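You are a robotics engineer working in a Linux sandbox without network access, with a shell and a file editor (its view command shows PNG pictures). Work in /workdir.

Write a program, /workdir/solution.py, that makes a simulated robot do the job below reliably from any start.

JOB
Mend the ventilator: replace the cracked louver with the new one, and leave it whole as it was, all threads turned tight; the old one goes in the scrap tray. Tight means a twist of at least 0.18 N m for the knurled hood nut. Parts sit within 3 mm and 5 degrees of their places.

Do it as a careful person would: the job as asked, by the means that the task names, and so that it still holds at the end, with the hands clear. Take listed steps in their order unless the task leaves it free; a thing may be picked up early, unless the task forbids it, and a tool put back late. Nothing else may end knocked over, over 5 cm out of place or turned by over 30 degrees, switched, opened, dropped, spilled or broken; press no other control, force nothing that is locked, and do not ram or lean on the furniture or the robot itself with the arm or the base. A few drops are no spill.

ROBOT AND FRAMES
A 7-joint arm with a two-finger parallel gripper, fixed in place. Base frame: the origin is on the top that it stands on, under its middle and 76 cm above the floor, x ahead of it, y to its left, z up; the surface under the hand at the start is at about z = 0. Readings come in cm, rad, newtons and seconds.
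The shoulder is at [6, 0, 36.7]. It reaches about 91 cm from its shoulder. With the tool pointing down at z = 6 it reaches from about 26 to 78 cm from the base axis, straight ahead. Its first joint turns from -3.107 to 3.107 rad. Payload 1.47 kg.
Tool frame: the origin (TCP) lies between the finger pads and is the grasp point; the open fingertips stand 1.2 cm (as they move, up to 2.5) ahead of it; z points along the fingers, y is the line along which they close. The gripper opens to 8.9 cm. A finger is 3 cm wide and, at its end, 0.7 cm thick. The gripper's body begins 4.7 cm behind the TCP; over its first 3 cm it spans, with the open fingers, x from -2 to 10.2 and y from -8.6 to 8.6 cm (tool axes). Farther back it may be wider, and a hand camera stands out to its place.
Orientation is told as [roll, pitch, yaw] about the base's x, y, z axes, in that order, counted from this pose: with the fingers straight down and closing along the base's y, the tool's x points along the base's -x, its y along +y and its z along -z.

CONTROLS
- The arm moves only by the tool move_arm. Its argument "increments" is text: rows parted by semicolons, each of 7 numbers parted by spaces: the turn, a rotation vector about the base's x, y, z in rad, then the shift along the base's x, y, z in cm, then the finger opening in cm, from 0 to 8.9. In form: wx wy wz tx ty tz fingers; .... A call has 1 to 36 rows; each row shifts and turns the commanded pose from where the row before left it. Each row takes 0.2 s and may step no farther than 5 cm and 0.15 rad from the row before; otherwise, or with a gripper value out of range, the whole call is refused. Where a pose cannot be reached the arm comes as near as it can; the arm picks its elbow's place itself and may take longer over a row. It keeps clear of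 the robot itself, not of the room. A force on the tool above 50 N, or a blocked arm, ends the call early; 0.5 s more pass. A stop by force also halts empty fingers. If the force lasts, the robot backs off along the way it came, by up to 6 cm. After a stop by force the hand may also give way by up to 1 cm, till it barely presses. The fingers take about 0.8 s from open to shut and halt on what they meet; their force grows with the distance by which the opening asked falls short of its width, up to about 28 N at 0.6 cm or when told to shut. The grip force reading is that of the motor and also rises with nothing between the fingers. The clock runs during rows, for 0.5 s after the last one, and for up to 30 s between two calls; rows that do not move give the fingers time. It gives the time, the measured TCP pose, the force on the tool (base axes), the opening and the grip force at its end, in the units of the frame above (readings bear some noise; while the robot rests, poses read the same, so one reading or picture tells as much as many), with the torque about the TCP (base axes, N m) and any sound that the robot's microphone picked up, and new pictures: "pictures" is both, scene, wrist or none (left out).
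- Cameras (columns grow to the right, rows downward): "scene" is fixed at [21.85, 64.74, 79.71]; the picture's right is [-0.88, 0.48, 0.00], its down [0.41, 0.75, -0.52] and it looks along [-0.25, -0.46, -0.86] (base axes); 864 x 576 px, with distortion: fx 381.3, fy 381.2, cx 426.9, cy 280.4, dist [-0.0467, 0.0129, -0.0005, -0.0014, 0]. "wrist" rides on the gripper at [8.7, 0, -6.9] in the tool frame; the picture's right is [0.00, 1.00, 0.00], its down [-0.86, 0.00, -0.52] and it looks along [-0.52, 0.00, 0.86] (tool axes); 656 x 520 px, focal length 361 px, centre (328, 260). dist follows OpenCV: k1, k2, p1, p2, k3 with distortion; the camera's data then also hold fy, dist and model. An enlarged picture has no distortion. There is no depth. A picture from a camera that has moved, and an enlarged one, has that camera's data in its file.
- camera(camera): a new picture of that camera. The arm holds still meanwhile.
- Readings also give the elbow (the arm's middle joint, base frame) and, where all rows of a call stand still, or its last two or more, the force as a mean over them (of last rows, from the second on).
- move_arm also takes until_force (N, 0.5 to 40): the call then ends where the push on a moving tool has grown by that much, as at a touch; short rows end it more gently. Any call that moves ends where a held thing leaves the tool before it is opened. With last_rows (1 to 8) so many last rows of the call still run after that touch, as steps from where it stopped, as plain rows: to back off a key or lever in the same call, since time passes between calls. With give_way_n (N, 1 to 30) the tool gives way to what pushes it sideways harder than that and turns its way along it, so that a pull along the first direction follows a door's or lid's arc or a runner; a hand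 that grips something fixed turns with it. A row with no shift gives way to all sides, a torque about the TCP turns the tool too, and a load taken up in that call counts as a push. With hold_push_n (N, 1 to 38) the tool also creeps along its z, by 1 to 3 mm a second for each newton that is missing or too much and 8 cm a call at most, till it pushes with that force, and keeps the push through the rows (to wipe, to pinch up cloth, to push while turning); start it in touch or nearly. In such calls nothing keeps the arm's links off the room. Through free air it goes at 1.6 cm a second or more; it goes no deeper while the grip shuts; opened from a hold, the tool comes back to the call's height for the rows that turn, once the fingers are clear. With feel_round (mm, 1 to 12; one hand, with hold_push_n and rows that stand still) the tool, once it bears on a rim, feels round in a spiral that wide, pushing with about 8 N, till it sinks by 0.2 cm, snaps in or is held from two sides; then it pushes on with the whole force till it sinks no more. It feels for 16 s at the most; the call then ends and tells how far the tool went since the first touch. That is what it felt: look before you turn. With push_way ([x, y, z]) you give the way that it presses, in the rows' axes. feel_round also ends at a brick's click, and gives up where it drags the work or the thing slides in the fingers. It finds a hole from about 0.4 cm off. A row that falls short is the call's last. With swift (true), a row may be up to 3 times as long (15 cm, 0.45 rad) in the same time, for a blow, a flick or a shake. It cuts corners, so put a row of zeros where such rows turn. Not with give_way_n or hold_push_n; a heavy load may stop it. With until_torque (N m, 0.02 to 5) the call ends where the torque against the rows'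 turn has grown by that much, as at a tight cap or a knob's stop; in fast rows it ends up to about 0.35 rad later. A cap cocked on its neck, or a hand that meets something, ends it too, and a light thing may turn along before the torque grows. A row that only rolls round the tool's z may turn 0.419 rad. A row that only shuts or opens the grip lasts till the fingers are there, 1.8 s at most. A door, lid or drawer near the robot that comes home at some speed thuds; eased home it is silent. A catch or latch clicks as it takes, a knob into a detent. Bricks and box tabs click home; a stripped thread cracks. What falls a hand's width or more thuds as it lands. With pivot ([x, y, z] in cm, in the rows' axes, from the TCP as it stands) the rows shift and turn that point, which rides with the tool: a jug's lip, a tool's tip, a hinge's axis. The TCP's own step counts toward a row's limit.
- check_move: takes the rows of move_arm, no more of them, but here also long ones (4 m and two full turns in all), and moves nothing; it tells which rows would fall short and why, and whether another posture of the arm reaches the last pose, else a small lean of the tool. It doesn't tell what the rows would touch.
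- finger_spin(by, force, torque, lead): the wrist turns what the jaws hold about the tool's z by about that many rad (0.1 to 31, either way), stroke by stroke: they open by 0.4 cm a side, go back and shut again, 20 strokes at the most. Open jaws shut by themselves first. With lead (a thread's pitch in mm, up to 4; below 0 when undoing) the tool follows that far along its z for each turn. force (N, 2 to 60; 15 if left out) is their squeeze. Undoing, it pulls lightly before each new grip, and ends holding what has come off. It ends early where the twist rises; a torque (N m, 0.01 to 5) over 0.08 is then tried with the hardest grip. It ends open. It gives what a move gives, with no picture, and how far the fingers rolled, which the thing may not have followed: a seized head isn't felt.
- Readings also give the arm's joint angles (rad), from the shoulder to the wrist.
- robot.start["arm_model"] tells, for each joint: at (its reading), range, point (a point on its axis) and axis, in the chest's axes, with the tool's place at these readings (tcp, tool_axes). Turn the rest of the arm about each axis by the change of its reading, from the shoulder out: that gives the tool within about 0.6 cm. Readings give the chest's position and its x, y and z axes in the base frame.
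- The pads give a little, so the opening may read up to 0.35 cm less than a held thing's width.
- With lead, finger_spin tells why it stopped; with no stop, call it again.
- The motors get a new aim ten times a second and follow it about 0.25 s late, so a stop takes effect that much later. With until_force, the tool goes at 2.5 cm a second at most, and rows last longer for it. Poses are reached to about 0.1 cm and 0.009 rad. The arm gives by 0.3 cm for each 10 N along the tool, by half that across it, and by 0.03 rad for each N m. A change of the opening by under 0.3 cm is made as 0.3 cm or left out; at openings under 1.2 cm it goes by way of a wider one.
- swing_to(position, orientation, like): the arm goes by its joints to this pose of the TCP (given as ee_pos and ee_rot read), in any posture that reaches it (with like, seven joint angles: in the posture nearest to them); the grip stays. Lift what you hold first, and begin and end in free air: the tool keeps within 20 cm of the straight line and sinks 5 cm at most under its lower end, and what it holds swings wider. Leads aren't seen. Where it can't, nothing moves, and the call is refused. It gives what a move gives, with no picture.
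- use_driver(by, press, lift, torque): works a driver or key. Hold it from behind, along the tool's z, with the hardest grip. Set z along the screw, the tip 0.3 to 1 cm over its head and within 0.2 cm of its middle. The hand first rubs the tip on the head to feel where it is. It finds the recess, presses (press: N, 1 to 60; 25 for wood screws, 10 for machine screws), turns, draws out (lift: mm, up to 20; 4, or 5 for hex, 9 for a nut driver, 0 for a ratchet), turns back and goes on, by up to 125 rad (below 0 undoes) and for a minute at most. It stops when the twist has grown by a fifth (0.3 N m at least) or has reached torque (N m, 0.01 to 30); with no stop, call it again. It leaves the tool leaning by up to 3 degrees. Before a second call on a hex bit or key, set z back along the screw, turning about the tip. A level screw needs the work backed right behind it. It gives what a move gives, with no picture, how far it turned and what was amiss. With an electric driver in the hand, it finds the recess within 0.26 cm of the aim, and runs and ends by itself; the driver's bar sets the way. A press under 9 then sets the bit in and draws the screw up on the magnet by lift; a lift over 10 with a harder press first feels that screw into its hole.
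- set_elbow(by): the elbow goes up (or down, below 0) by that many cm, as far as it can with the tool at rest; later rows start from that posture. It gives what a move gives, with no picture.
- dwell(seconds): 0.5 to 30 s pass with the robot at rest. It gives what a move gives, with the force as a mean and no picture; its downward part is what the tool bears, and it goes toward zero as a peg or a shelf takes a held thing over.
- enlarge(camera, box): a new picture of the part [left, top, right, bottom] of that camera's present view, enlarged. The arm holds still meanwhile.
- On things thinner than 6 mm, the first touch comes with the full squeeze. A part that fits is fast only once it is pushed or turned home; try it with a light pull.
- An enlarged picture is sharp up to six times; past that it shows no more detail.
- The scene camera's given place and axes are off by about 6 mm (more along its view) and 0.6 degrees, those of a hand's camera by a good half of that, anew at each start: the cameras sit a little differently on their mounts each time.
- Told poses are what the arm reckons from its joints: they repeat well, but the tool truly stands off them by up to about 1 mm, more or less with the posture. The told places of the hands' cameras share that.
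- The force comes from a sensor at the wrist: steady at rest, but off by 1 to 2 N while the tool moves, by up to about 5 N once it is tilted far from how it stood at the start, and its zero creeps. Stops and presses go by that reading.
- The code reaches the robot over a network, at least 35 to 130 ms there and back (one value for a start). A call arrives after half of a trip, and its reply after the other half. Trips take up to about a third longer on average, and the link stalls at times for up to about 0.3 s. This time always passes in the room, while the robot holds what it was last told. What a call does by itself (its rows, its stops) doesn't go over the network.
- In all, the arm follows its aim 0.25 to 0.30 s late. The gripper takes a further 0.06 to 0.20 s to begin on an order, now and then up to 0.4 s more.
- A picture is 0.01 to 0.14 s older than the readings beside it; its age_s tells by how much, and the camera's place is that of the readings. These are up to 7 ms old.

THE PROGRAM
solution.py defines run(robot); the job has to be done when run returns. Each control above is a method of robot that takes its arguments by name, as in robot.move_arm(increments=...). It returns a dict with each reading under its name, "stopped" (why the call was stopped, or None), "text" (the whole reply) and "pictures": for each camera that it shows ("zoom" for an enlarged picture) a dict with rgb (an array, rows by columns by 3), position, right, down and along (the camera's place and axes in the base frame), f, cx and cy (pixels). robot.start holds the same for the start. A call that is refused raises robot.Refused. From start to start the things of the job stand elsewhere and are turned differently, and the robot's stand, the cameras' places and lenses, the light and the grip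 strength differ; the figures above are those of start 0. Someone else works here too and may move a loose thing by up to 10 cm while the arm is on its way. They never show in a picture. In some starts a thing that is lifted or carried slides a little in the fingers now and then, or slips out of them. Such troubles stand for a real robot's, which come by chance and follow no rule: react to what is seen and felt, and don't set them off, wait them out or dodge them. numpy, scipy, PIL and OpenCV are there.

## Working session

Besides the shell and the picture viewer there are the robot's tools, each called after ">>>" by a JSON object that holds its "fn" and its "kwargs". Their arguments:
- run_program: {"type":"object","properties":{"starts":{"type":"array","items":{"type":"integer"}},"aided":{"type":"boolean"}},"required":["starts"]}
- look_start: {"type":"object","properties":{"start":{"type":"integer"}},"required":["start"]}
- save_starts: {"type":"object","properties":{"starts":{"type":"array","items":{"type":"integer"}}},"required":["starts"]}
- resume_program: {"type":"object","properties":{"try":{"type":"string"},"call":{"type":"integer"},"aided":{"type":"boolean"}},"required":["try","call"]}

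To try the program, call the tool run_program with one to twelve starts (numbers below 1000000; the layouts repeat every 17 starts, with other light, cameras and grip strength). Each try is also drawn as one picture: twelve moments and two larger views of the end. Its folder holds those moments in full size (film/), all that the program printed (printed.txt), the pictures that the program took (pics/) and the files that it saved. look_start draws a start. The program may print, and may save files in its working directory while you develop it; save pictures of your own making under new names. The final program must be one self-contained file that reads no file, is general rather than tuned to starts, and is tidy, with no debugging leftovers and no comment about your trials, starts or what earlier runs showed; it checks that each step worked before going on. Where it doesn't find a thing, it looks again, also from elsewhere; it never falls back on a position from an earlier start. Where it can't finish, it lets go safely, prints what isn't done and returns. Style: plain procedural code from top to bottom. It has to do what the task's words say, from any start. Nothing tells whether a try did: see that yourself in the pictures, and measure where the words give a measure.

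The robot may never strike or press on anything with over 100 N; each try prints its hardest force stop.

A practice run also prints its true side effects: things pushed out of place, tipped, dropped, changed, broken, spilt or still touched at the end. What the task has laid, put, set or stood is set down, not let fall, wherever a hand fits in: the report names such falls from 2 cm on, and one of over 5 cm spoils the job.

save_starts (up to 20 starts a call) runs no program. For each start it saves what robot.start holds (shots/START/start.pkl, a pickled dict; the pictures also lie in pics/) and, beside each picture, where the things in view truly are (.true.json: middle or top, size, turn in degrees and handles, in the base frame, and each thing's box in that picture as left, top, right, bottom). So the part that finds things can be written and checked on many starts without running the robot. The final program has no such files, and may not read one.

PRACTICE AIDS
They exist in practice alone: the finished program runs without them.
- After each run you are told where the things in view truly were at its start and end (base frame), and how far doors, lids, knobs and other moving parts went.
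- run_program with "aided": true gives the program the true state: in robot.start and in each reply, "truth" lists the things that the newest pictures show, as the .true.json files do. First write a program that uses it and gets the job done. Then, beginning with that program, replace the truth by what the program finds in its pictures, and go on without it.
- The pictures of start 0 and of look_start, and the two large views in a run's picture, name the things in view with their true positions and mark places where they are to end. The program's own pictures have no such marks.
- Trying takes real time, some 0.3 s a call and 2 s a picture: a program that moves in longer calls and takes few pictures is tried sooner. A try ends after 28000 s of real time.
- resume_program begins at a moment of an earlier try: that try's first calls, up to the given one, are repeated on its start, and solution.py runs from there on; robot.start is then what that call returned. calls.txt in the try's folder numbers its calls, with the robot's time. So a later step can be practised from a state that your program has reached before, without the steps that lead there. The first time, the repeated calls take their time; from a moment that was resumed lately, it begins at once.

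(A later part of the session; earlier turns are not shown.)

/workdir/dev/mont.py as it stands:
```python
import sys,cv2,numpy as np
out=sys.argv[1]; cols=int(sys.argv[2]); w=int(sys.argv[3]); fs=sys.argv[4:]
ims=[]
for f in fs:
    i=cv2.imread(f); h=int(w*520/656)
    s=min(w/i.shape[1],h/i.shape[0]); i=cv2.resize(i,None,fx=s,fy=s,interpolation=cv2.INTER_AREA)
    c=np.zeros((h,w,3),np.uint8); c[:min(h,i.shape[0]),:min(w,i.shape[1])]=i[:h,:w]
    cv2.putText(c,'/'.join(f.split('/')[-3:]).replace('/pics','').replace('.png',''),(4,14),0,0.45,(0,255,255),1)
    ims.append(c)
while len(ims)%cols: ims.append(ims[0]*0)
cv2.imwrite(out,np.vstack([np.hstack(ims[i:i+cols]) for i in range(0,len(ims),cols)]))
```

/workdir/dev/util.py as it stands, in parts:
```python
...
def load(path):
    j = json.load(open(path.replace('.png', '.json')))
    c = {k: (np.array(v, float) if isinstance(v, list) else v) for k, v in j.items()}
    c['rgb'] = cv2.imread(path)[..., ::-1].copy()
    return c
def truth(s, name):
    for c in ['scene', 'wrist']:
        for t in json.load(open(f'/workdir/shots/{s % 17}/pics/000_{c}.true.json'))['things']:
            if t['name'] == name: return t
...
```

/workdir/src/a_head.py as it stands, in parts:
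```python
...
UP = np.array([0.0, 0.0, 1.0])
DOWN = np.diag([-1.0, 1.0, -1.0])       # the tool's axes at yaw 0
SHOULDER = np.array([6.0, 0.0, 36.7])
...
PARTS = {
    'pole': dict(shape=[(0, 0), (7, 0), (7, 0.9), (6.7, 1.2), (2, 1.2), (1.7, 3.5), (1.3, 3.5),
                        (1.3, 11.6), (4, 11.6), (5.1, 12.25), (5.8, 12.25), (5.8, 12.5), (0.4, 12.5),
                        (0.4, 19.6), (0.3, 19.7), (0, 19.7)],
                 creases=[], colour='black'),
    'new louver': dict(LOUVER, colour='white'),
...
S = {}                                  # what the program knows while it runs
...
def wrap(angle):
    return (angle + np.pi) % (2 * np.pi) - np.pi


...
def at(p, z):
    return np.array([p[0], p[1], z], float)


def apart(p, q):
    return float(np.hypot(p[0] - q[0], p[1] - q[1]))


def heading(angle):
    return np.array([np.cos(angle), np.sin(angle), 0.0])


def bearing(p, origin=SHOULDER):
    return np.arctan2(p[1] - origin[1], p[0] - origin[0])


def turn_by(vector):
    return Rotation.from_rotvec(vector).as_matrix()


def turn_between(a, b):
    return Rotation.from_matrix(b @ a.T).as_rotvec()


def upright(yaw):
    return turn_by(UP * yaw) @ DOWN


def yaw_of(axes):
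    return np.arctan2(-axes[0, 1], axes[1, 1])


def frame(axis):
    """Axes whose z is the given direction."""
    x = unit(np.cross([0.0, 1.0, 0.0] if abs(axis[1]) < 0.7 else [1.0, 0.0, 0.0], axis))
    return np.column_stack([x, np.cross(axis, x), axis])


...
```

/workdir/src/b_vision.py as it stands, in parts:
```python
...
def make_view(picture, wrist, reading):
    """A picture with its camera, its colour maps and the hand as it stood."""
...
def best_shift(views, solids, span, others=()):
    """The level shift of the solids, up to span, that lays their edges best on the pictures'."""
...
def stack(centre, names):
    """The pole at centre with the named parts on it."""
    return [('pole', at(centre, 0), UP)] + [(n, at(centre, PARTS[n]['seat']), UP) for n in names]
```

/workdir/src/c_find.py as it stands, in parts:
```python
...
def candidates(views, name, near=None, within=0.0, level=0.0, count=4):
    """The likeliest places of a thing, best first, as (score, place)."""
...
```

```bash
cd /workdir; python3 dev/mont.py /tmp/m.png 4 480 runs/005_start16/pics/{031,039,045,050,054,063,068,074,078,087,092,095,101,106,111,116}_wrist.png; cat runs/005_start16/calls.txt | cut -c1-150 | sed -n 25,125p | grep -v enlarge | head -80
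```

```text
26 238.8 s move_arm
27 241.0 s move_arm
28 243.2 s move_arm
29 245.0 s move_arm
30 246.2 s move_arm
31 246.3 s camera
34 248.2 s move_arm
35 250.4 s move_arm
36 250.5 s camera
38 252.0 s move_arm
39 253.0 s move_arm
40 255.2 s move_arm
41 255.2 s camera
44 257.6 s move_arm
45 257.6 s camera
48 260.6 s move_arm
49 262.8 s move_arm
50 265.2 s move_arm
51 267.9 s move_arm
52 269.1 s move_arm
53 269.1 s camera
56 270.9 s move_arm
57 272.9 s move_arm
58 272.9 s camera
60 274.6 s move_arm
61 275.6 s move_arm
62 277.7 s move_arm
63 277.7 s camera
66 280.9 s move_arm
67 280.9 s camera
70 282.9 s move_arm
71 285.7 s move_arm
72 288.6 s move_arm
73 291.2 s move_arm
74 292.6 s move_arm
75 292.6 s camera
78 294.6 s move_arm
79 296.6 s move_arm
80 296.7 s camera
82 298.2 s move_arm
83 298.2 s camera
85 299.7 s move_arm
86 305.6 s move_arm
87 307.6 s move_arm
88 307.6 s camera
90 309.1 s move_arm
91 310.1 s move_arm
92 312.5 s move_arm
93 312.6 s camera
96 315.3 s move_arm
97 318.4 s move_arm
98 318.5 s camera
101 322.0 s move_arm
102 323.0 s move_arm
103 323.1 s camera
106 325.7 s move_arm
107 325.8 s camera
```

View /tmp/m.png

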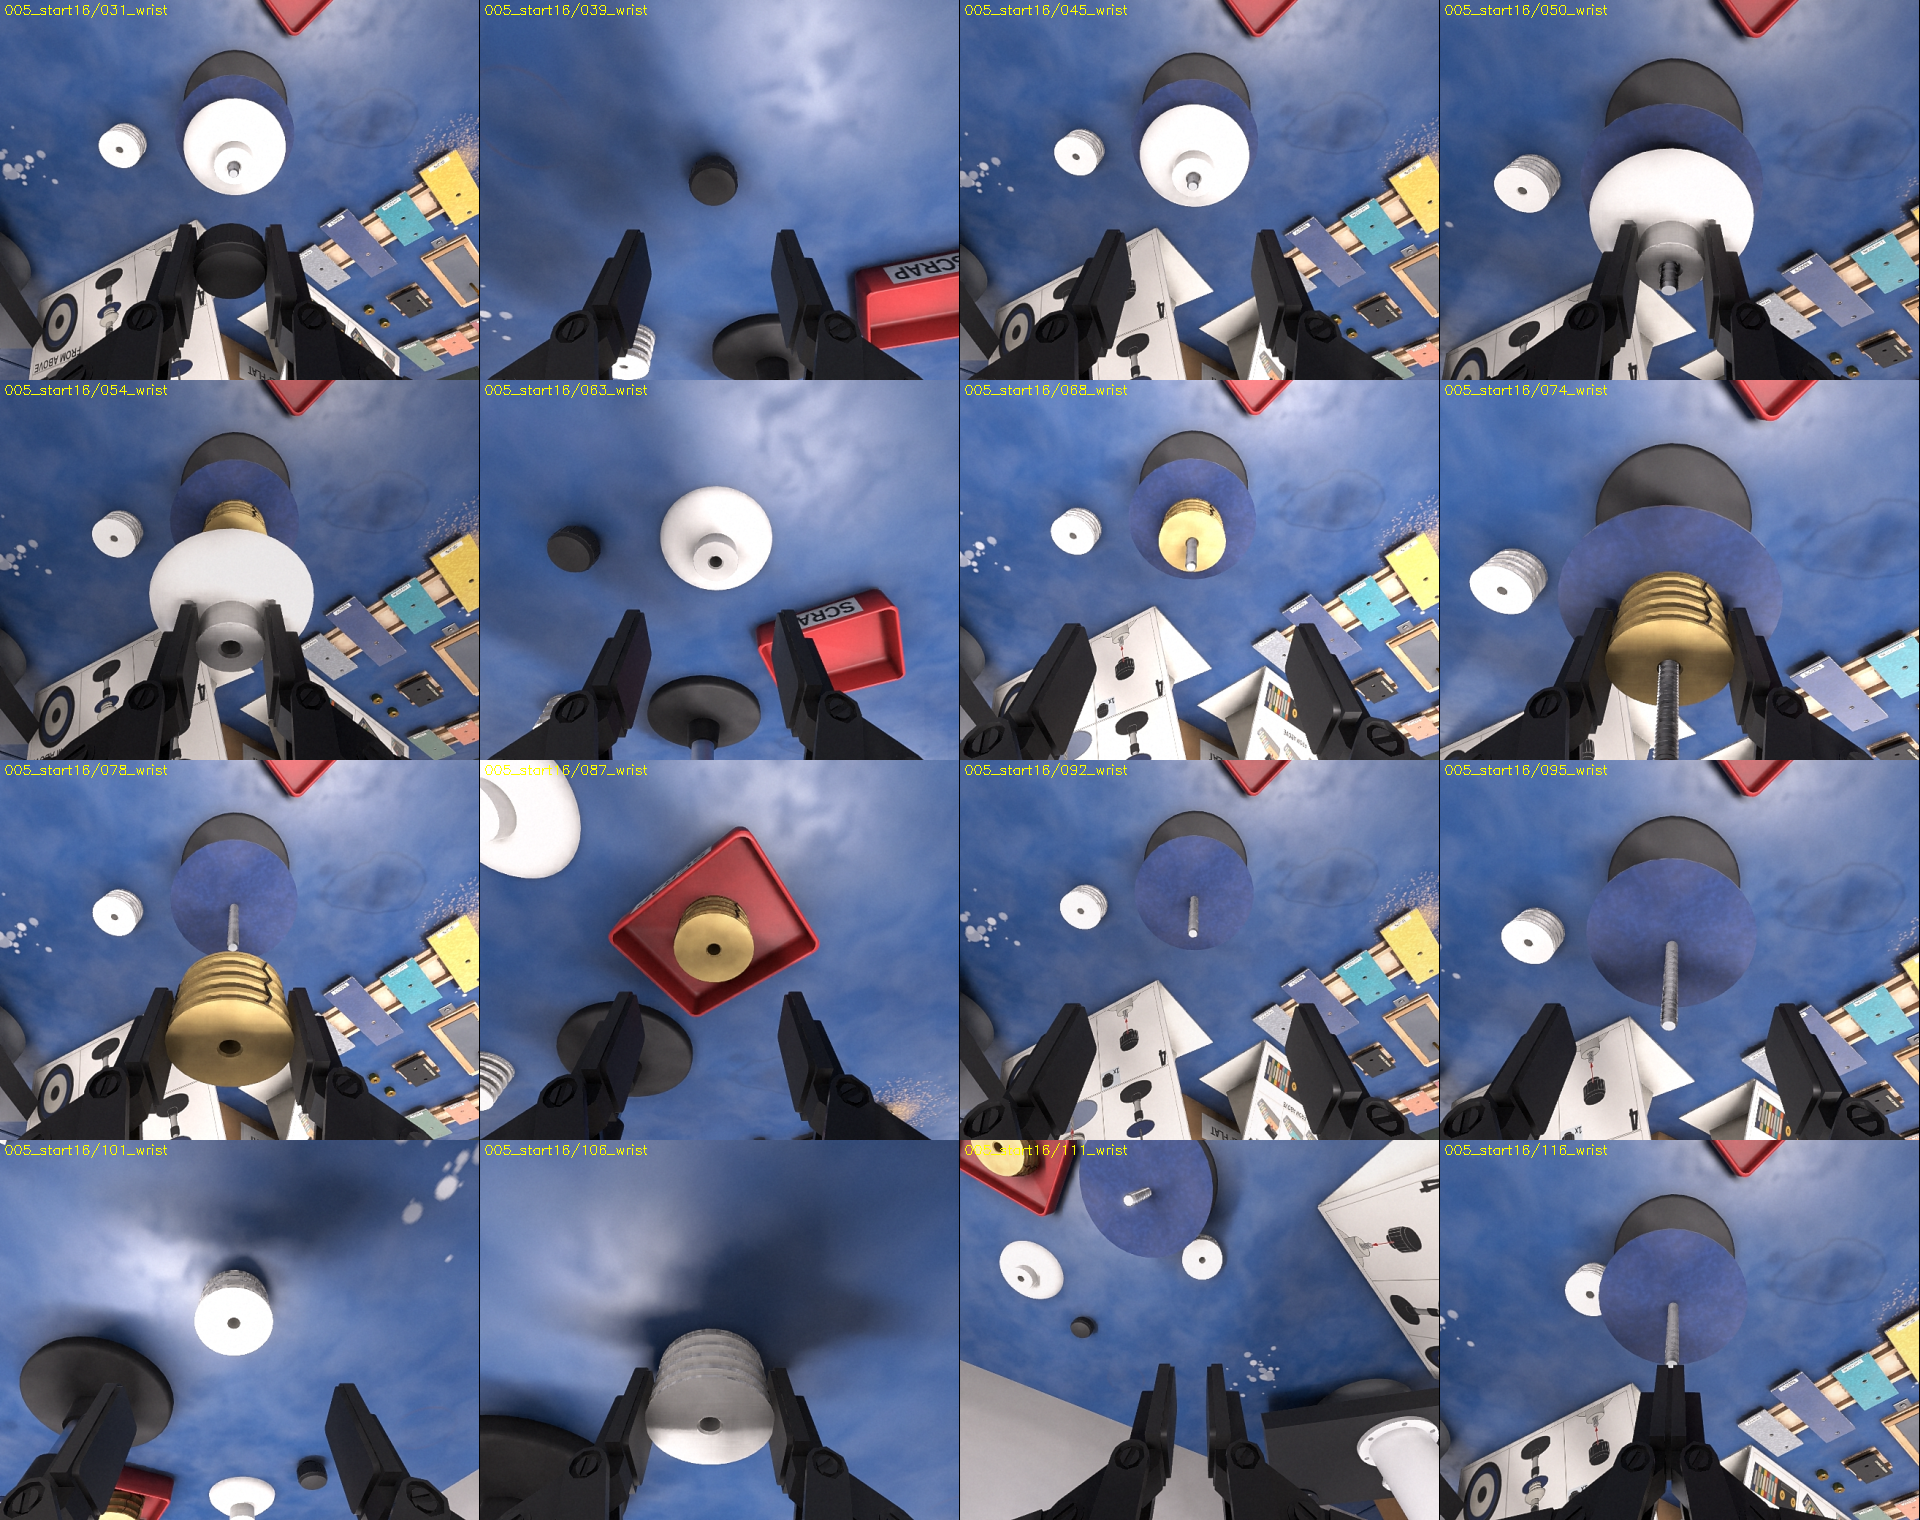

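```bash
cd /workdir; sed -n '/^def run/,$p' runs/007_start3/solution.py; python3 - <<'E'
import pickle,sys,numpy as np
sys.path.insert(0,'dev')
from util import *
s=pickle.load(open('shots/0/start.pkl','rb'))
print([k for k in s]); 
for j in s['arm_model']['joints'] if isinstance(s['arm_model'],dict) and 'joints' in s['arm_model'] else [s['arm_model']]: print(j)
for i in range(17):
    o=[]
    p=np.array(truth(i,'cover pole')['centre'])
    for n in ['cover pole','louver','scrap tray']:
        t=truth(i,n)
        if t is None: o.append('   -   '); continue
        c=np.array(t.get('centre',t.get('top')))
        o.append('%5.1f b%5.2f d%4.1f'%(np.hypot(c[0]-6,c[1]),np.arctan2(c[1],c[0]-6),np.hypot(*(c-p)[:2])))
    s=pickle.load(open(f'shots/{i}/start.pkl','rb'))
    print(i,' | '.join(o),np.round(s['ee_pos']),np.round(s['ee_rot'],2),np.round(s['joint angles'],1))
E
```

```text
def run(robot):
    S['robot'] = robot; S['g'] = 0
    note(robot.start, True)
    c = np.array([45.0, 25.2, 0]); y0 = np.pi + az(c) + 1.5
    turn(-1.5, -0.1, until_torque=0.1)
    z = 22.0
    for i in range(14):
        regrip(c, z, y0)
        r = turn(-3.0, -0.06 - 0.1, per=0.4 if i < 9 else 0.15, until_torque=0.08)
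        z -= 0.06
        if i % 4 == 3: truth('knurled hood nut'); truth('cover pole')
        if r['stopped']: break
    truth('knurled hood nut'); truth('cover pole')
    regrip(c, 21.4, y0)
    for i in range(16):
        turn(-0.03, 0)
    truth('knurled hood nut'); truth('cover pole')
    line(S['cp'] - UP * 0.3)
    for i in range(8):
        turn(-0.03, 0)
    truth('knurled hood nut'); truth('cover pole')
    regrip(c, 21.4, y0)
    for i in range(14):
        turn(0.03, 0)
    truth('knurled hood nut'); truth('cover pole')
['stopped', 'text', 'clock', 'ee_pos', 'ee_rot', 'ft_force', 'wrist_torque', 'opening', 'finger_force', 'joint angles', 'elbow', 'chest position', 'chest axes', 'pictures', 'arm_model']
{'at': [0.72484, -0.19618, 0.11624, 1.91812, 0.02217, 1.41983, -2.3068], 'range': [[-3.05433, 3.05433], [-2.02458, 2.05949], [-3.05433, 3.05433], [-0.05236, 3.15905], [-3.05433, 3.05433], [-1.65806, 3.10669], [-3.05433, 3.05433]], 'point': [[6.0, 0.0, 0.0], [6.0, 0.0, 0.0], [1.73, -3.79, 28.74], [5.15, 0.06, 29.76], [28.52, 26.16, 32.21], [28.52, 26.16, 32.21], [33.61, 31.78, 22.5]], 'axis': [[0.0, 0.0, 1.0], [-0.663, 0.7486, 0.0], [-0.1459, -0.1292, 0.9808], [-0.7438, 0.668, -0.0226], [0.663, 0.733, -0.1519], [-0.7417, 0.6707, -0.0007], [-0.0005, -0.0016, -1.0]], 'slides': [False, False, False, False, False, False, False], 'tcp': [33.6, 31.76, 7.52], 'tool_axes': [[-1.0, -0.0008, 0.0005], [-0.0008, 1.0, -0.0016], [-0.0005, -0.0016, -1.0]]}
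0  55.5 b 0.50 d 0.0 |  47.0 b 0.88 d21.0 |  69.4 b 0.72 d19.3 [34. 32. 44.] [-0.  0.  0.] [ 0.7 -0.2  0.1  1.9  0.   1.4 -2.3]
1  44.9 b-0.90 d 0.0 |  71.8 b-0.78 d27.8 |  42.3 b-1.32 d18.2 [ 20. -36.  38.] [ 0.  0. -0.] [-1.3 -0.3  0.1  2.2  0.   1.2  1.9]
2  53.1 b 0.49 d 0.0 |  57.6 b 0.77 d16.2 |  69.4 b 0.72 d21.5 [32. 20. 45.] [ 0.  0. -0.] [ 0.9 -0.5 -0.2  2.2 -0.1  1.5 -2.4]
3  46.4 b 0.57 d 0.0 |  26.5 b 0.73 d20.6 |  66.0 b 0.56 d19.5 [31. 21. 45.] [-0. -0.  0.] [ 0.8 -0.5 -0.1  2.2 -0.   1.5 -2.4]
4  50.9 b 0.19 d 0.0 |  43.7 b 0.45 d14.3 |  61.1 b 0.54 d22.1 [39.  1. 41.] [ 0.  0. -0.] [ 1.4 -1.  -0.9  2.2 -0.7  1.7 -2.4]
5  48.8 b 0.75 d 0.0 |  69.1 b 0.82 d20.7 |  47.9 b 0.35 d19.2 [39.  2. 38.] [0. 0. 0.] [ 1.2 -0.9 -0.8  2.3 -0.6  1.5 -2.5]
6  49.7 b 0.56 d 0.0 |  44.5 b 0.94 d18.5 |  64.9 b 0.63 d15.9 [38. 16. 40.] [ 0. -0. -0.] [ 1.1 -0.5 -0.5  2.2 -0.2  1.3 -2.4]
7  49.1 b-0.16 d 0.0 |  60.7 b-0.50 d22.0 |  70.1 b-0.27 d22.1 [40. 10. 46.] [-0.  0.  0.] [ 1.5 -0.7 -0.8  2.  -0.5  1.6 -2.4]
8  50.2 b 1.51 d 0.0 |  50.5 b 1.23 d13.6 |  69.0 b 1.45 d19.0 [ 2. 36. 45.] [0. 0. 0.] [ 1.6 -0.4  0.1  2.1  0.   1.4 -1.5]
9  46.0 b 0.53 d 0.0 |  39.3 b 1.10 d24.9 |  64.5 b 0.71 d21.0 [41. 27. 42.] [ 0.  0. -0.] [ 0.5 -0.1  0.1  1.9  0.   1.4 -2.5]
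10  49.6 b-0.37 d 0.0 |  44.0 b 0.24 d28.4 |  64.0 b-0.22 d16.6 [ 28. -25.  39.] [ 0. -0.  0.] [-1.  -0.5  0.1  2.3  0.1  1.3  2.2]
11  49.9 b 0.33 d 0.0 |  30.3 b 0.81 d26.8 |  66.0 b 0.56 d20.6 [ 44. -13.  36.] [ 0. -0.  0.] [-0.8 -0.3  0.4  2.2  0.1  1.2  2.7]
12  48.5 b 0.47 d 0.0 |  30.9 b 0.77 d21.2 |  64.5 b 0.71 d20.9 [40. 33. 37.] [ 0. -0.  0.] [ 0.7 -0.   0.1  1.9  0.   1.2 -2.4]
13  47.4 b 0.63 d 0.0 |  43.0 b 1.13 d22.9 |  69.4 b 0.72 d22.6 [13. 47. 46.] [ 0.  0. -0.] [ 1.3 -0.   0.1  1.7  0.   1.5 -1.7]
14  52.6 b 0.72 d 0.0 |  35.4 b 0.77 d17.3 |  69.4 b 0.72 d16.8 [13. 44. 43.] [ 0.  0. -0.] [ 1.3 -0.1  0.1  1.9  0.   1.4 -1.7]
15  48.7 b 0.75 d 0.0 |  42.1 b 1.15 d19.1 |  69.4 b 0.72 d20.8 [39.  7. 46.] [0. 0. 0.] [ 1.4 -0.8 -0.7  2.1 -0.5  1.7 -2.4]
16  53.9 b 0.58 d 0.0 |  38.0 b 0.69 d16.7 |  69.4 b 0.72 d17.6 [41. -3. 36.] [-0. -0.  0.] [ 1.3 -1.  -1.   2.3 -0.8  1.6 -2.5]
```

```bash
cd /workdir; cat > src/e_move.py <<'E'
# ---------------------------------------------------------------- moving

class Trouble(Exception):
    """A step did not work; it may be tried again."""


def note(reading):
    S['reading'] = reading
    S['tcp'] = np.array(reading['ee_pos'], float)
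    S['tool'] = Rotation.from_euler('xyz', reading['ee_rot']).as_matrix() @ DOWN
    if reading.get('stopped') or 'aim' not in S:
        S['aim'] = S['tcp'], S['tool']


def holding(name):
    return abs(S['reading']['opening'] - PARTS[name]['width']) < 0.5


def follow(poses, opening=None, **options):
    """Moves through the poses (position, axes), one to a row; False if it was stopped."""
    S['opening'] = S['opening'] if opening is None else opening
    for first in range(0, len(poses), 36):
        rows = []
        for position, axes in poses[first:first + 36]:
            row = [*turn_between(S['aim'][1], axes), *(position - S['aim'][0]), S['opening']]
            rows.append(' '.join('%.5f' % x for x in row))
            S['aim'] = position, axes
        note(S['robot'].move_arm(increments=';'.join(rows), **options))
        if S['held'] and not holding(S['held']):
            raise Trouble('the %s left the fingers' % S['held'])
        if S['reading']['stopped']:
            return False
    return True


def path(start, end, step):
    """Poses from start to end, round the shoulder, with the last joint kept within its range."""
    (p, a), (q, b) = start, end
    swing = wrap(bearing(q) - bearing(p))
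    spin = swing - (twist_of(q, b) - twist_of(p, a))
    tip = turn_between(upright(yaw_of(a)).T @ a, upright(yaw_of(b)).T @ b)
    length = np.linalg.norm(q - p) + 0.05 * abs(swing) * apart(p, SHOULDER)
    count = int(np.ceil(max(length / step, np.hypot(spin, np.linalg.norm(tip)) / 0.13, 1)))
    poses = []
    for t in np.arange(1, count + 1) / count:
        reach = (1 - t) * apart(p, SHOULDER) + t * apart(q, SHOULDER)
        position = at(SHOULDER + reach * heading(bearing(p) + t * swing), (1 - t) * p[2] + t * q[2])
        poses.append((position, upright(yaw_of(a) + t * spin) @ turn_by(t * tip) @ upright(yaw_of(a)).T @ a))
    return poses


def move(position, axes=None, step=3.0, **options):
    return follow(path(S['aim'], (position, S['aim'][1] if axes is None else axes), step), **options)


def rest(rows=1, **options):
    return follow([S['aim']] * rows, **options)


def settle(position, axes):
    """Goes to a pose in free air and takes out what the arm falls short by."""
    move(position, axes)
    for _ in range(2):
        if np.linalg.norm(S['tcp'] - position) > 0.025 or np.linalg.norm(turn_between(S['tool'], axes)) > 0.003:
            S['aim'] = S['tcp'], S['tool']
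            follow([(position, axes)] * 2)


def look():
    """A picture of the hand camera."""
    rest(pictures='wrist')
    return make_view(S['reading']['pictures']['wrist'], True, S['reading'])
E
python3 - <<'E'
s=open('/workdir/src/a_head.py').read()
s=s.replace('''def frame(axis):''','''def twist_of(position, axes):
    """About where the arm's last joint stands in this pose."""
    return wrap(np.pi + bearing(position) - yaw_of(axes))


def twisted(position, twist, pitch=0.0):
    """The tool's axes with the last joint at about this twist; a pitch raises the camera."""
    return upright(np.pi + bearing(position) - twist) @ turn_by([0.0, pitch, 0.0])


def frame(axis):''')
open('/workdir/src/a_head.py','w').write(s)
E
cat > dev/build.py <<'E'
"""build.py [extra files]: src/*.py (+ extras) -> solution.py"""
import sys,glob
parts=sorted(glob.glob('/workdir/src/*.py'))+sys.argv[1:]
open('/workdir/solution.py','w').write('\n\n\n'.join(open(p).read().strip('\n') for p in parts)+'\n')
E
cat > dev/x_nut.py <<'E'
def show(tag):
    r = S['reading']
    print(tag, '%.0f' % r['clock'], r['ee_pos'], r['ee_rot'][:2], 'F', r['ft_force'], 'T', r['wrist_torque'][2], 'op', r['opening'], 'J7 %.2f' % r['joint angles'][6], (r['stopped'] or '')[:30], [l for l in r['text'].split('\n') if l.startswith(('sound', 'heard'))] or '')
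def tr(names):
    for x in S['robot'].camera(camera='scene')['truth']:
        if x['name'] in names: print('   truth', x['name'], x.get('centre'), x.get('yaw'), x.get('tilt', ''))
FULL = ['cracked louver', 'hood', 'nut']
def stroke(c, z, t0, t1, dz, per=0.4, **o):
    n = int(np.ceil(abs(t1 - t0) / per))
    return follow([(at(c, z + dz * k / n), twisted(c, t0 + (t1 - t0) * k / n)) for k in range(1, n + 1)], **o)
def run(robot):
    S.update(robot=robot, mount=np.zeros(6), opening=8.9, held=None)
    note(robot.start)
    views = [make_view(robot.start['pictures'][k], k == 'wrist', robot.start) for k in ('scene', 'wrist')]
    c = candidates(views, 'ventilator')[0][1]
    print('elbow', S['reading']['elbow'], S['reading']['joint angles'])
    move(at(c, 42), twisted(c, 2.3 * np.sign(S['reading']['joint angles'][6])))
    print('elbow', S['reading']['elbow'], S['reading']['joint angles'])
    note(robot.set_elbow(by=30))
    print('elbow', S['reading']['elbow'], S['reading']['joint angles']); show('el')
    sg = np.sign(S['reading']['joint angles'][6])
    views = []
    for k, t in enumerate(sg * np.array([2.3, 0.77, -0.77, -2.3])):
        a = twisted(c, t); p = at(c, 42) + a[:, 1] * 5 * (-1) ** k
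        move(p, twisted(p, t)); v = look(); views.append(v)
        if k == 0:
            c = candidates([v], 'ventilator', c, 14)[0][1]
            c = c + best_shift([v], stack(c, FULL), 2.5)
    x, q = fit(views, lambda n, v: stack(n, FULL), [*c[:2], 0, 0, 0, 0, 0, 0], [2, 2, .3, .3, .3, .006, .006, .006], [10, 6, 3, 2, 2], calibrate=True)
    print('cal', x.round(3), q); c = at(x, 0)
    move(at(c, 30), twisted(c, -sg * 1.57))
    close = []
    for t in (-sg * 1.57, sg * 1.57):
        settle(at(c, 25), twisted(c, t)); show('hover'); close.append(look())
    x, q = fit(views + close, lambda n, v: stack(n, FULL), x, [2, 2, .3, .3, .3, .006, .006, .006], [3, 2, 2], calibrate=True)
    print('cal', x.round(3), q); c = at(x, 0)
    for v in close: print('single', fit([v], lambda n, v: stack(n, FULL), c[:2], [1, 1], [3, 2, 2]))
    tr(['cover pole', 'knurled hood nut'])
    z = 21.3
    move(at(c, 25), twisted(c, 2.3), opening=5.0)
    def centre(t, z):
        settle(at(c, z), twisted(c, t))
        v = look()
        x, q = fit([v], lambda n, v: stack(n, FULL[:2]) + [('nut', at(n, n[2]), UP)], [*c[:2], z - 2.8], [1, 1, 0.5], [5, 3, 2, 2])
        print('   centre', x.round(3), round(q, 2))
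        return at(x, 0)
    for i in range(11):
        if i % 2 == 0: c = centre(2.3, z)
        settle(at(c, z), twisted(c, 2.3)); show('open')
        rest(5, opening=0); show('shut')
        if i == 0:
            for k in range(6):
                stroke(c, z, 2.3 - 0.05 * k, 2.25 - 0.05 * k, 0); show('  u')
            stroke(c, z, 2.0, -2.3, 0.09)
        else:
            stroke(c, z, 2.3, -2.3, 0.092)
        show('turned'); z += 0.092
        if i >= 6:
            ok = move(at(c, z + 0.35), step=0.07, until_force=3); show('pull')
            if ok: break
            move(at(c, z))
        rest(3, opening=5.0)
        stroke(c, z, -2.3, 2.3, 0)
    print('off after', i + 1)
    move(at(c, 25), step=1); show('up')
    tr(['cover pole', 'knurled hood nut'])
    look()
E
python3 dev/build.py dev/x_nut.py
```

```text
(no output)
```

>>> {"fn": "run_program", "kwargs": {"starts": [16], "aided": true}}

```text
start 16: the program crashed; ended at 16 s after 13 calls; force stops 0; side effects: none; picture: runs/010_start16/film.png
truly, at the start (base frame, cm): cover pole middle [51.1, 29.5, 9.9], turned -118.0 degrees; louver middle [35.3, 24.2, 1.7], turned -139.0 degrees; rain hood middle [51.1, 29.5, 16.9], turned -118.0 degrees; knurled hood nut middle [51.1, 29.5, 19.7], turned -118.0 degrees; cracked louver middle [51.1, 29.5, 14.2], turned -118.0 degrees; scrap tray top [58.3, 45.6, 0.4], turned -135.0 degrees; cover pole leaflet middle [31.8, -9.3, 13.3], turned -147.0 degrees; grey canvas swatch middle [68.0, -0.6, 1.5], turned 135.0 degrees
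truly, at the end (base frame, cm): cover pole middle [51.1, 29.5, 9.9], turned -118.0 degrees; louver middle [35.3, 24.2, 1.7], turned -139.0 degrees; rain hood middle [51.1, 29.5, 16.9], turned -118.0 degrees; knurled hood nut middle [51.1, 29.5, 19.7], turned -118.0 degrees; cracked louver middle [51.1, 29.5, 14.2], turned -118.0 degrees; scrap tray top [58.3, 45.6, 0.4], turned -135.0 degrees; cover pole leaflet middle [33.1, 2.0, 13.3], turned -138.0 degrees; grey canvas swatch middle [68.0, -0.6, 1.5], turned 135.0 degrees; blue canvas swatch middle [74.0, 5.4, 1.5], turned 135.0 degrees; swatch rest middle [77.1, 8.5, 0.7], turned 135.0 degrees; teal canvas swatch middle [80.0, 11.4, 1.5], turned 135.0 degrees
elbow [3.71, -23.39, 54.99] [1.288, -1.005, -0.953, 2.3, -0.761, 1.578, -2.506]
elbow [24.7, -23.2, 36.0] [2.131, -1.73, -0.728, 2.091, -1.258, 2.354, -3.074]
elbow [24.7, -23.2, 36.0] [2.131, -1.728, -0.73, 2.091, -1.258, 2.354, -3.072]
el 4 [44.05, 1.06, 37.77] [-0.016, -0.016] F [-0.1, 0.2, 0.0] T 0.0 op 8.88 J7 -3.07  
cal [ 5.1175e+01  2.9437e+01  4.1500e-01 -9.2000e-02 -6.5600e-01 -2.0000e-03
  2.0000e-03  1.0000e-03] 0.8594732284545898
Traceback (most recent call last):
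  File "solution.py", line 585, in run
    settle(at(c, 25), twisted(c, t)); show('hover'); close.append(look())
    ~~~~~~^^^^^^^^^^^^^^^^^^^^^^^^^^
  File "solution.py", line 543, in settle
    follow([(position, axes)] * 2)
    ~~~~~~^^^^^^^^^^^^^^^^^^^^^^^^
  File "solution.py", line 505, in follow
    note(S['robot'].move_arm(increments=';'.join(rows), **options))
         ~~~~~~~~~~~~~~~~~~~^^^^^^^^^^^^^^^^^^^^^^^^^^^^^^^^^^^^^^
Refused: row 1 steps farther than a row can; nothing moved
```

```bash
cd /workdir; python3 - <<'E'
s=open('dev/x_nut.py').read()
s=s.replace('''    move(at(c, 42), twisted(c, 2.3 * np.sign(S['reading']['joint angles'][6])))
''','''    np.set_printoptions(suppress=True)
    j = S['reading']['joint angles'][6]
    follow([(S['aim'][0], turn_by(UP * np.sign(j) * a) @ S['aim'][1]) for a in np.arange(0.13, abs(j) - 1.2, 0.13)])
''')
open('dev/x_nut.py','w').write(s)
E
python3 dev/build.py dev/x_nut.py
```

```text
(no output)
```

>>> {"fn": "run_program", "kwargs": {"starts": [16], "aided": true}}

```text
start 16: the program ran to its end; ended at 186 s after 116 calls; force stops 0; side effects: wj hood nut is still touched; picture: runs/011_start16/film.png
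truly, at the start (base frame, cm): cover pole middle [51.1, 29.5, 9.9], turned -118.0 degrees; louver middle [35.3, 24.2, 1.7], turned -139.0 degrees; rain hood middle [51.1, 29.5, 16.9], turned -118.0 degrees; knurled hood nut middle [51.1, 29.5, 19.7], turned -118.0 degrees; cracked louver middle [51.1, 29.5, 14.2], turned -118.0 degrees; scrap tray top [58.3, 45.6, 0.4], turned -135.0 degrees; cover pole leaflet middle [31.8, -9.3, 13.3], turned -147.0 degrees; grey canvas swatch middle [68.0, -0.6, 1.5], turned 135.0 degrees
truly, at the end (base frame, cm): cover pole middle [51.1, 29.5, 9.9], turned -118.0 degrees; louver middle [35.3, 24.2, 1.7], turned -139.0 degrees; rain hood middle [51.1, 29.5, 16.9], turned -118.0 degrees; knurled hood nut middle [51.1, 29.4, 23.4], turned 94.0 degrees; cracked louver middle [51.1, 29.5, 14.2], turned -118.0 degrees; scrap tray top [58.3, 45.6, 0.4], turned -135.0 degrees; scrap tray middle [58.3, 45.6, 1.4], turned -135.0 degrees; blue canvas swatch middle [74.0, 5.4, 1.5], turned 135.0 degrees; teal canvas swatch middle [80.0, 11.4, 1.5], turned 135.0 degrees; swatch rest middle [77.1, 8.5, 0.7], turned 135.0 degrees; grey canvas swatch middle [68.0, -0.6, 1.5], turned 135.0 degrees; yellow canvas swatch middle [86.1, 17.4, 1.5], turned 135.0 degrees
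0.005, -0.002] F [-0.1, 0.0, -0.3] T 0.01 op 4.96 J7 2.17  
shut 85 [51.06, 29.41, 21.43] [0.004, -0.002] F [-0.3, 0.1, 0.1] T 0.01 op 3.4 J7 2.17  
turned 88 [51.0, 29.48, 21.51] [0.002, 0.0] F [-2.5, 1.0, 0.8] T 0.01 op 3.4 J7 -2.21  
open 95 [51.08, 29.4, 21.64] [0.004, -0.002] F [0.0, 0.2, -0.5] T 0.0 op 4.96 J7 2.16  
shut 97 [51.06, 29.4, 21.64] [0.005, -0.002] F [-0.9, 0.3, -0.2] T 0.0 op 3.36 J7 2.16  
turned 100 [51.04, 29.44, 21.73] [0.007, 0.002] F [-2.5, 0.9, 0.2] T -0.02 op 3.36 J7 -2.23  
   centre [51.107 29.417 18.806] 0.79
open 111 [51.13, 29.38, 21.7] [0.005, 0.0] F [0.0, 0.3, -0.2] T 0.0 op 4.96 J7 2.16  
shut 113 [51.08, 29.4, 21.7] [0.007, 0.0] F [-0.8, 0.5, 0.0] T 0.0 op 3.28 J7 2.16  
turned 116 [51.03, 29.46, 21.81] [0.005, 0.002] F [-2.7, 0.7, 0.0] T -0.03 op 3.28 J7 -2.22  
open 124 [51.06, 29.4, 21.83] [-0.002, 0.002] F [0.2, 0.1, -0.2] T 0.0 op 5.0 J7 2.17  
shut 126 [51.07, 29.39, 21.83] [-0.002, 0.002] F [0.0, 0.2, 0.1] T 0.01 op 3.36 J7 2.17  
turned 129 [51.03, 29.47, 21.9] [0.0, 0.007] F [-2.0, 1.5, 0.3] T -0.01 op 3.36 J7 -2.23  
   centre [51.1   29.434 18.993] 0.77
open 140 [51.08, 29.48, 21.83] [-0.003, 0.0] F [0.2, 0.2, -0.3] T 0.01 op 5.04 J7 2.18  
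shut 142 [51.05, 29.47, 21.81] [0.002, 0.0] F [-1.9, 0.0, 0.3] T 0.01 op 3.36 J7 2.18  
turned 146 [51.06, 29.44, 21.89] [0.0, -0.002] F [0.5, 0.4, -0.9] T 0.03 op 3.36 J7 -2.20  
pull 148 [51.06, 29.45, 21.89] [0.0, -0.002] F [-0.6, -0.2, -0.4] T 0.0 op 3.36 J7 -2.20 stopped in row 4: the force on 
open 156 [51.04, 29.49, 21.94] [-0.005, -0.004] F [0.3, 0.2, -0.1] T 0.01 op 4.96 J7 2.19  
shut 159 [51.07, 29.48, 21.92] [-0.002, -0.003] F [0.0, 0.2, 0.0] T 0.01 op 3.36 J7 2.18  
turned 162 [51.08, 29.48, 22.01] [-0.004, -0.004] F [1.8, 1.0, -2.5] T 0.04 op 3.36 J7 -2.20  
pull 164 [51.08, 29.47, 22.01] [-0.004, -0.005] F [-0.3, -0.4, -0.2] T 0.02 op 3.36 J7 -2.20 stopped in row 5: the force on 
   centre [51.14  29.417 19.176] 0.78
open 177 [51.13, 29.41, 22.05] [0.003, 0.002] F [0.3, 0.1, -0.5] T 0.0 op 4.96 J7 2.19  
shut 179 [51.09, 29.42, 22.07] [0.005, 0.002] F [-2.1, 0.4, 0.3] T 0.03 op 3.32 J7 2.19  
turned 182 [51.1, 29.43, 22.12] [0.0, 0.004] F [-2.2, 1.5, -0.4] T 0.0 op 3.32 J7 -2.21  
pull 184 [51.17, 29.4, 22.56] [0.0, 0.0] F [0.2, 0.3, -0.3] T 0.0 op 3.32 J7 -2.20  
off after 9
up 185 [51.12, 29.39, 25.0] [0.0, 0.002] F [0.1, 0.3, -0.7] T 0.01 op 3.32 J7 -2.21  
   truth cover pole [51.1, 29.5, 9.9] -118.0 0
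   truth knurled hood nut [51.2, 29.4, 23.4] 94.0 0
```

```bash
cd /workdir; head -60 runs/011_start16/printed.txt
```

```text
elbow [3.71, -23.39, 54.99] [1.288, -1.005, -0.953, 2.3, -0.761, 1.578, -2.506]
elbow [0.3, -17.01, 60.49] [1.025, -0.75, -0.857, 2.328, -0.552, 1.396, -1.407]
elbow [-1.81, -4.71, 65.01] [0.335, -0.471, -0.354, 2.36, -0.169, 1.236, -1.77]
el 4 [40.51, -2.89, 36.16] [-0.004, 0.0] F [0.1, 0.1, -0.1] T 0.0 op 8.88 J7 -1.77  
cal [51.077 29.389  0.361 -0.128 -0.522 -0.001  0.004  0.   ] 0.9409573674201965
hover 26 [51.11, 29.35, 25.02] [0.0, 0.0] F [-0.1, 0.2, -0.1] T -0.01 op 8.88 J7 1.49  
hover 35 [51.08, 29.38, 24.97] [-0.007, -0.004] F [-0.1, 0.1, -0.1] T 0.0 op 8.88 J7 -1.54  
cal [51.084 29.396  0.343 -0.194 -0.592 -0.003  0.005  0.001] 0.9213336706161499
single (array([51.08645995, 29.42266796]), 0.8846642971038818)
single (array([51.10585913, 29.39432564]), 0.8853713870048523)
   truth cover pole [51.1, 29.5, 9.9] -118.0 0
   truth knurled hood nut [51.1, 29.5, 19.7] -118.0 0
   centre [51.121 29.422 18.421] 0.81
open 50 [51.14, 29.42, 21.3] [-0.002, 0.005] F [-0.1, 0.1, -0.1] T -0.01 op 5.0 J7 2.17  
shut 52 [51.06, 29.42, 21.27] [0.0, -0.001] F [0.2, 0.3, -0.1] T -0.03 op 3.32 J7 2.16  
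  u 52 [51.06, 29.42, 21.27] [0.0, -0.002] F [-1.1, -0.2, 0.4] T -0.01 op 3.32 J7 2.12  
  u 53 [51.06, 29.42, 21.27] [0.0, -0.002] F [0.7, 0.4, -0.1] T -0.12 op 3.32 J7 2.07  
  u 54 [51.06, 29.42, 21.27] [0.0, -0.002] F [0.5, 0.2, -0.1] T -0.09 op 3.32 J7 2.02  
  u 55 [51.07, 29.42, 21.27] [0.0, -0.002] F [-0.5, 0.2, 0.1] T -0.08 op 3.32 J7 1.97  
  u 56 [51.07, 29.42, 21.27] [0.0, -0.002] F [0.1, 0.3, -0.1] T -0.07 op 3.32 J7 1.93  
  u 56 [51.07, 29.42, 21.27] [0.0, -0.002] F [0.0, 0.2, -0.1] T -0.05 op 3.32 J7 1.88  
turned 59 [51.03, 29.47, 21.38] [-0.002, 0.002] F [-2.3, 1.1, -0.4] T -0.03 op 3.32 J7 -2.21  
open 67 [51.11, 29.44, 21.45] [0.005, -0.003] F [0.0, 0.3, -0.2] T 0.0 op 5.0 J7 2.15  
shut 69 [51.09, 29.45, 21.45] [0.005, -0.003] F [0.1, 0.3, 0.0] T 0.0 op 3.36 J7 2.15  
turned 72 [51.06, 29.45, 21.53] [0.003, 0.002] F [0.0, -0.4, 0.1] T 0.02 op 3.36 J7 -2.22  
   centre [51.115 29.421 18.615] 0.8
open 83 [51.06, 29.4, 21.42] [0.005, -0.002] F [-0.1, 0.0, -0.3] T 0.01 op 4.96 J7 2.17  
shut 85 [51.06, 29.41, 21.43] [0.004, -0.002] F [-0.3, 0.1, 0.1] T 0.01 op 3.4 J7 2.17  
turned 88 [51.0, 29.48, 21.51] [0.002, 0.0] F [-2.5, 1.0, 0.8] T 0.01 op 3.4 J7 -2.21  
open 95 [51.08, 29.4, 21.64] [0.004, -0.002] F [0.0, 0.2, -0.5] T 0.0 op 4.96 J7 2.16  
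shut 97 [51.06, 29.4, 21.64] [0.005, -0.002] F [-0.9, 0.3, -0.2] T 0.0 op 3.36 J7 2.16  
turned 100 [51.04, 29.44, 21.73] [0.007, 0.002] F [-2.5, 0.9, 0.2] T -0.02 op 3.36 J7 -2.23  
   centre [51.107 29.417 18.806] 0.79
open 111 [51.13, 29.38, 21.7] [0.005, 0.0] F [0.0, 0.3, -0.2] T 0.0 op 4.96 J7 2.16  
shut 113 [51.08, 29.4, 21.7] [0.007, 0.0] F [-0.8, 0.5, 0.0] T 0.0 op 3.28 J7 2.16  
turned 116 [51.03, 29.46, 21.81] [0.005, 0.002] F [-2.7, 0.7, 0.0] T -0.03 op 3.28 J7 -2.22  
open 124 [51.06, 29.4, 21.83] [-0.002, 0.002] F [0.2, 0.1, -0.2] T 0.0 op 5.0 J7 2.17  
shut 126 [51.07, 29.39, 21.83] [-0.002, 0.002] F [0.0, 0.2, 0.1] T 0.01 op 3.36 J7 2.17  
turned 129 [51.03, 29.47, 21.9] [0.0, 0.007] F [-2.0, 1.5, 0.3] T -0.01 op 3.36 J7 -2.23  
   centre [51.1   29.434 18.993] 0.77
open 140 [51.08, 29.48, 21.83] [-0.003, 0.0] F [0.2, 0.2, -0.3] T 0.01 op 5.04 J7 2.18  
shut 142 [51.05, 29.47, 21.81] [0.002, 0.0] F [-1.9, 0.0, 0.3] T 0.01 op 3.36 J7 2.18  
turned 146 [51.06, 29.44, 21.89] [0.0, -0.002] F [0.5, 0.4, -0.9] T 0.03 op 3.36 J7 -2.20  
pull 148 [51.06, 29.45, 21.89] [0.0, -0.002] F [-0.6, -0.2, -0.4] T 0.0 op 3.36 J7 -2.20 stopped in row 4: the force on 
open 156 [51.04, 29.49, 21.94] [-0.005, -0.004] F [0.3, 0.2, -0.1] T 0.01 op 4.96 J7 2.19  
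shut 159 [51.07, 29.48, 21.92] [-0.002, -0.003] F [0.0, 0.2, 0.0] T 0.01 op 3.36 J7 2.18  
turned 162 [51.08, 29.48, 22.01] [-0.004, -0.004] F [1.8, 1.0, -2.5] T 0.04 op 3.36 J7 -2.20  
pull 164 [51.08, 29.47, 22.01] [-0.004, -0.005] F [-0.3, -0.4, -0.2] T 0.02 op 3.36 J7 -2.20 stopped in row 5: the force on 
   centre [51.14  29.417 19.176] 0.78
open 177 [51.13, 29.41, 22.05] [0.003, 0.002] F [0.3, 0.1, -0.5] T 0.0 op 4.96 J7 2.19  
shut 179 [51.09, 29.42, 22.07] [0.005, 0.002] F [-2.1, 0.4, 0.3] T 0.03 op 3.32 J7 2.19  
turned 182 [51.1, 29.43, 22.12] [0.0, 0.004] F [-2.2, 1.5, -0.4] T 0.0 op 3.32 J7 -2.21  
pull 184 [51.17, 29.4, 22.56] [0.0, 0.0] F [0.2, 0.3, -0.3] T 0.0 op 3.32 J7 -2.20  
off after 9
up 185 [51.12, 29.39, 25.0] [0.0, 0.002] F [0.1, 0.3, -0.7] T 0.01 op 3.32 J7 -2.21  
   truth cover pole [51.1, 29.5, 9.9] -118.0 0
   truth knurled hood nut [51.2, 29.4, 23.4] 94.0 0
```

```bash
cd /workdir; tail -4 runs/011_start16/calls.txt; python3 - <<'E'
s=open('dev/x_nut.py').read()
s=s[:s.index('def run')]+'''def run(robot):
    S.update(robot=robot, mount=np.array([0.343, -0.194, -0.592, -0.003, 0.005, 0.001]), opening=0, held=None)
    note(robot.start); np.set_printoptions(suppress=True)
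    c = np.array([51.11, 29.42, 0])
    move(at(c, 22.9), twisted(c, -2.3), step=1); show('over')
    move(at(c, 21.3), step=0.15, until_force=3); show('touch')
    z = S['tcp'][2] - 0.03
    for i in range(12):
        ok = stroke(c, z, -2.3, 2.3, -0.092, per=0.4 if i < 7 else 0.12, until_torque=0.12); show('turned')
        if not ok: break
        z -= 0.092
        rest(3, opening=5.0)
        if i == 0: z -= 0.2
        stroke(c, z, 2.3, -2.3, 0)
        if i % 3 == 0:
            v = look()
            x, q = fit([v], lambda n, v: stack(n, FULL[:2]) + [('nut', at(n, n[2]), UP)], [*c[:2], z - 2.8], [1, 1, 0.5], [5, 3, 2, 2])
            print('   centre', x.round(3), round(q, 2))
        rest(4, opening=0); show('shut')
    tr(['cover pole', 'knurled hood nut'])
    t = twist_of(*S['aim']); z = S['tcp'][2]
    if t > 1:
        rest(3, opening=5.0); stroke(c, z, t, -1, 0); t = -1; rest(4, opening=0); show('shut')
    for k in range(22):
        stroke(c, z, t, t + 0.06, 0); t += 0.06; show(' t')
        if k % 4 == 3: tr(['cover pole', 'knurled hood nut'])
    rest(3, opening=5.0); move(at(c, 30))
'''
open('dev/x_nut2.py','w').write(s)
E
python3 dev/build.py dev/x_nut2.py
```

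```text
113 183.6 s move_arm
114 184.8 s move_arm
115 184.9 s camera
116 185.7 s move_arm
```

>>> {"fn": "resume_program", "kwargs": {"try": "011_start16", "call": 114, "aided": true}}

```text
start 16: the program crashed; ended at 193 s after 5 calls; force stops 0; side effects: none; picture: runs/012_start16/film.png
truly, at the start (base frame, cm): cover pole middle [51.1, 29.5, 9.9], turned -118.0 degrees; louver middle [35.3, 24.2, 1.7], turned -139.0 degrees; rain hood middle [51.1, 29.5, 16.9], turned -118.0 degrees; knurled hood nut middle [51.1, 29.5, 19.7], turned -118.0 degrees; cracked louver middle [51.1, 29.5, 14.2], turned -118.0 degrees; scrap tray top [58.3, 45.6, 0.4], turned -135.0 degrees; cover pole leaflet middle [31.8, -9.3, 13.3], turned -147.0 degrees; grey canvas swatch middle [68.0, -0.6, 1.5], turned 135.0 degrees
truly, at the end (base frame, cm): cover pole middle [51.1, 29.4, 9.9], turned -118.0 degrees; louver middle [35.3, 24.2, 1.7], turned -139.0 degrees; rain hood middle [51.1, 29.4, 16.9], turned -118.0 degrees; knurled hood nut middle [51.1, 29.4, 20.3], turned -170.0 degrees; cracked louver middle [51.1, 29.4, 14.2], turned -118.0 degrees; scrap tray top [58.3, 45.6, 0.4], turned -135.0 degrees; scrap tray middle [58.3, 45.6, 1.4], turned -135.0 degrees; blue canvas swatch middle [74.0, 5.4, 1.5], turned 135.0 degrees; teal canvas swatch middle [80.0, 11.4, 1.5], turned 135.0 degrees; swatch rest middle [77.1, 8.5, 0.7], turned 135.0 degrees; grey canvas swatch middle [68.0, -0.6, 1.5], turned 135.0 degrees; yellow canvas swatch middle [86.1, 17.4, 1.5], turned 135.0 degrees
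over 186 [51.11, 29.45, 22.88] [0.0, 0.002] F [0.0, 0.0, -0.6] T 0.01 op 3.32 J7 -2.20  
touch 188 [51.05, 29.43, 22.06] [0.0, 0.002] F [-0.1, 0.1, 0.0] T 0.02 op 3.32 J7 -2.20 stopped in row 7: the force on 
turned 192 [51.12, 29.42, 21.99] [0.002, -0.007] F [-4.0, -0.2, 0.3] T 0.04 op 3.32 J7 2.18  
Traceback (most recent call last):
  File "solution.py", line 575, in run
    stroke(c, z, 2.3, -2.3, 0)
    ~~~~~~^^^^^^^^^^^^^^^^^^^^
  File "solution.py", line 561, in stroke
    return follow([(at(c, z + dz * k / n), twisted(c, t0 + (t1 - t0) * k / n)) for k in range(1, n + 1)], **o)
  File "solution.py", line 505, in follow
    note(S['robot'].move_arm(increments=';'.join(rows), **options))
         ~~~~~~~~~~~~~~~~~~~^^^^^^^^^^^^^^^^^^^^^^^^^^^^^^^^^^^^^^
Refused: row 1 steps farther than a row can; nothing moved
```

```bash
cd /workdir; head -32 runs/012_start16/printed.txt
```

```text
over 186 [51.11, 29.45, 22.88] [0.0, 0.002] F [0.0, 0.0, -0.6] T 0.01 op 3.32 J7 -2.20  
touch 188 [51.05, 29.43, 22.06] [0.0, 0.002] F [-0.1, 0.1, 0.0] T 0.02 op 3.32 J7 -2.20 stopped in row 7: the force on 
turned 192 [51.12, 29.42, 21.99] [0.002, -0.007] F [-4.0, -0.2, 0.3] T 0.04 op 3.32 J7 2.18  
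Traceback (most recent call last):
  File "solution.py", line 575, in run
    stroke(c, z, 2.3, -2.3, 0)
    ~~~~~~^^^^^^^^^^^^^^^^^^^^
  File "solution.py", line 561, in stroke
    return follow([(at(c, z + dz * k / n), twisted(c, t0 + (t1 - t0) * k / n)) for k in range(1, n + 1)], **o)
  File "solution.py", line 505, in follow
    note(S['robot'].move_arm(increments=';'.join(rows), **options))
         ~~~~~~~~~~~~~~~~~~~^^^^^^^^^^^^^^^^^^^^^^^^^^^^^^^^^^^^^^
Refused: row 1 steps farther than a row can; nothing moved
```

```bash
cd /workdir; python3 - <<'E'
s=open('dev/x_nut2.py').read()
s=s.replace("return follow([(at(c, z + dz * k / n), twisted(c, t0 + (t1 - t0) * k / n)) for k in range(1, n + 1)], **o)","return follow([(at(c, z + dz * k / n), twisted(c, t0 + (t1 - t0) * k / n)) for k in range(0, n + 1)], **o)")
open('dev/x_nut2.py','w').write(s)
E
python3 dev/build.py dev/x_nut2.py
```

```text
(no output)
```

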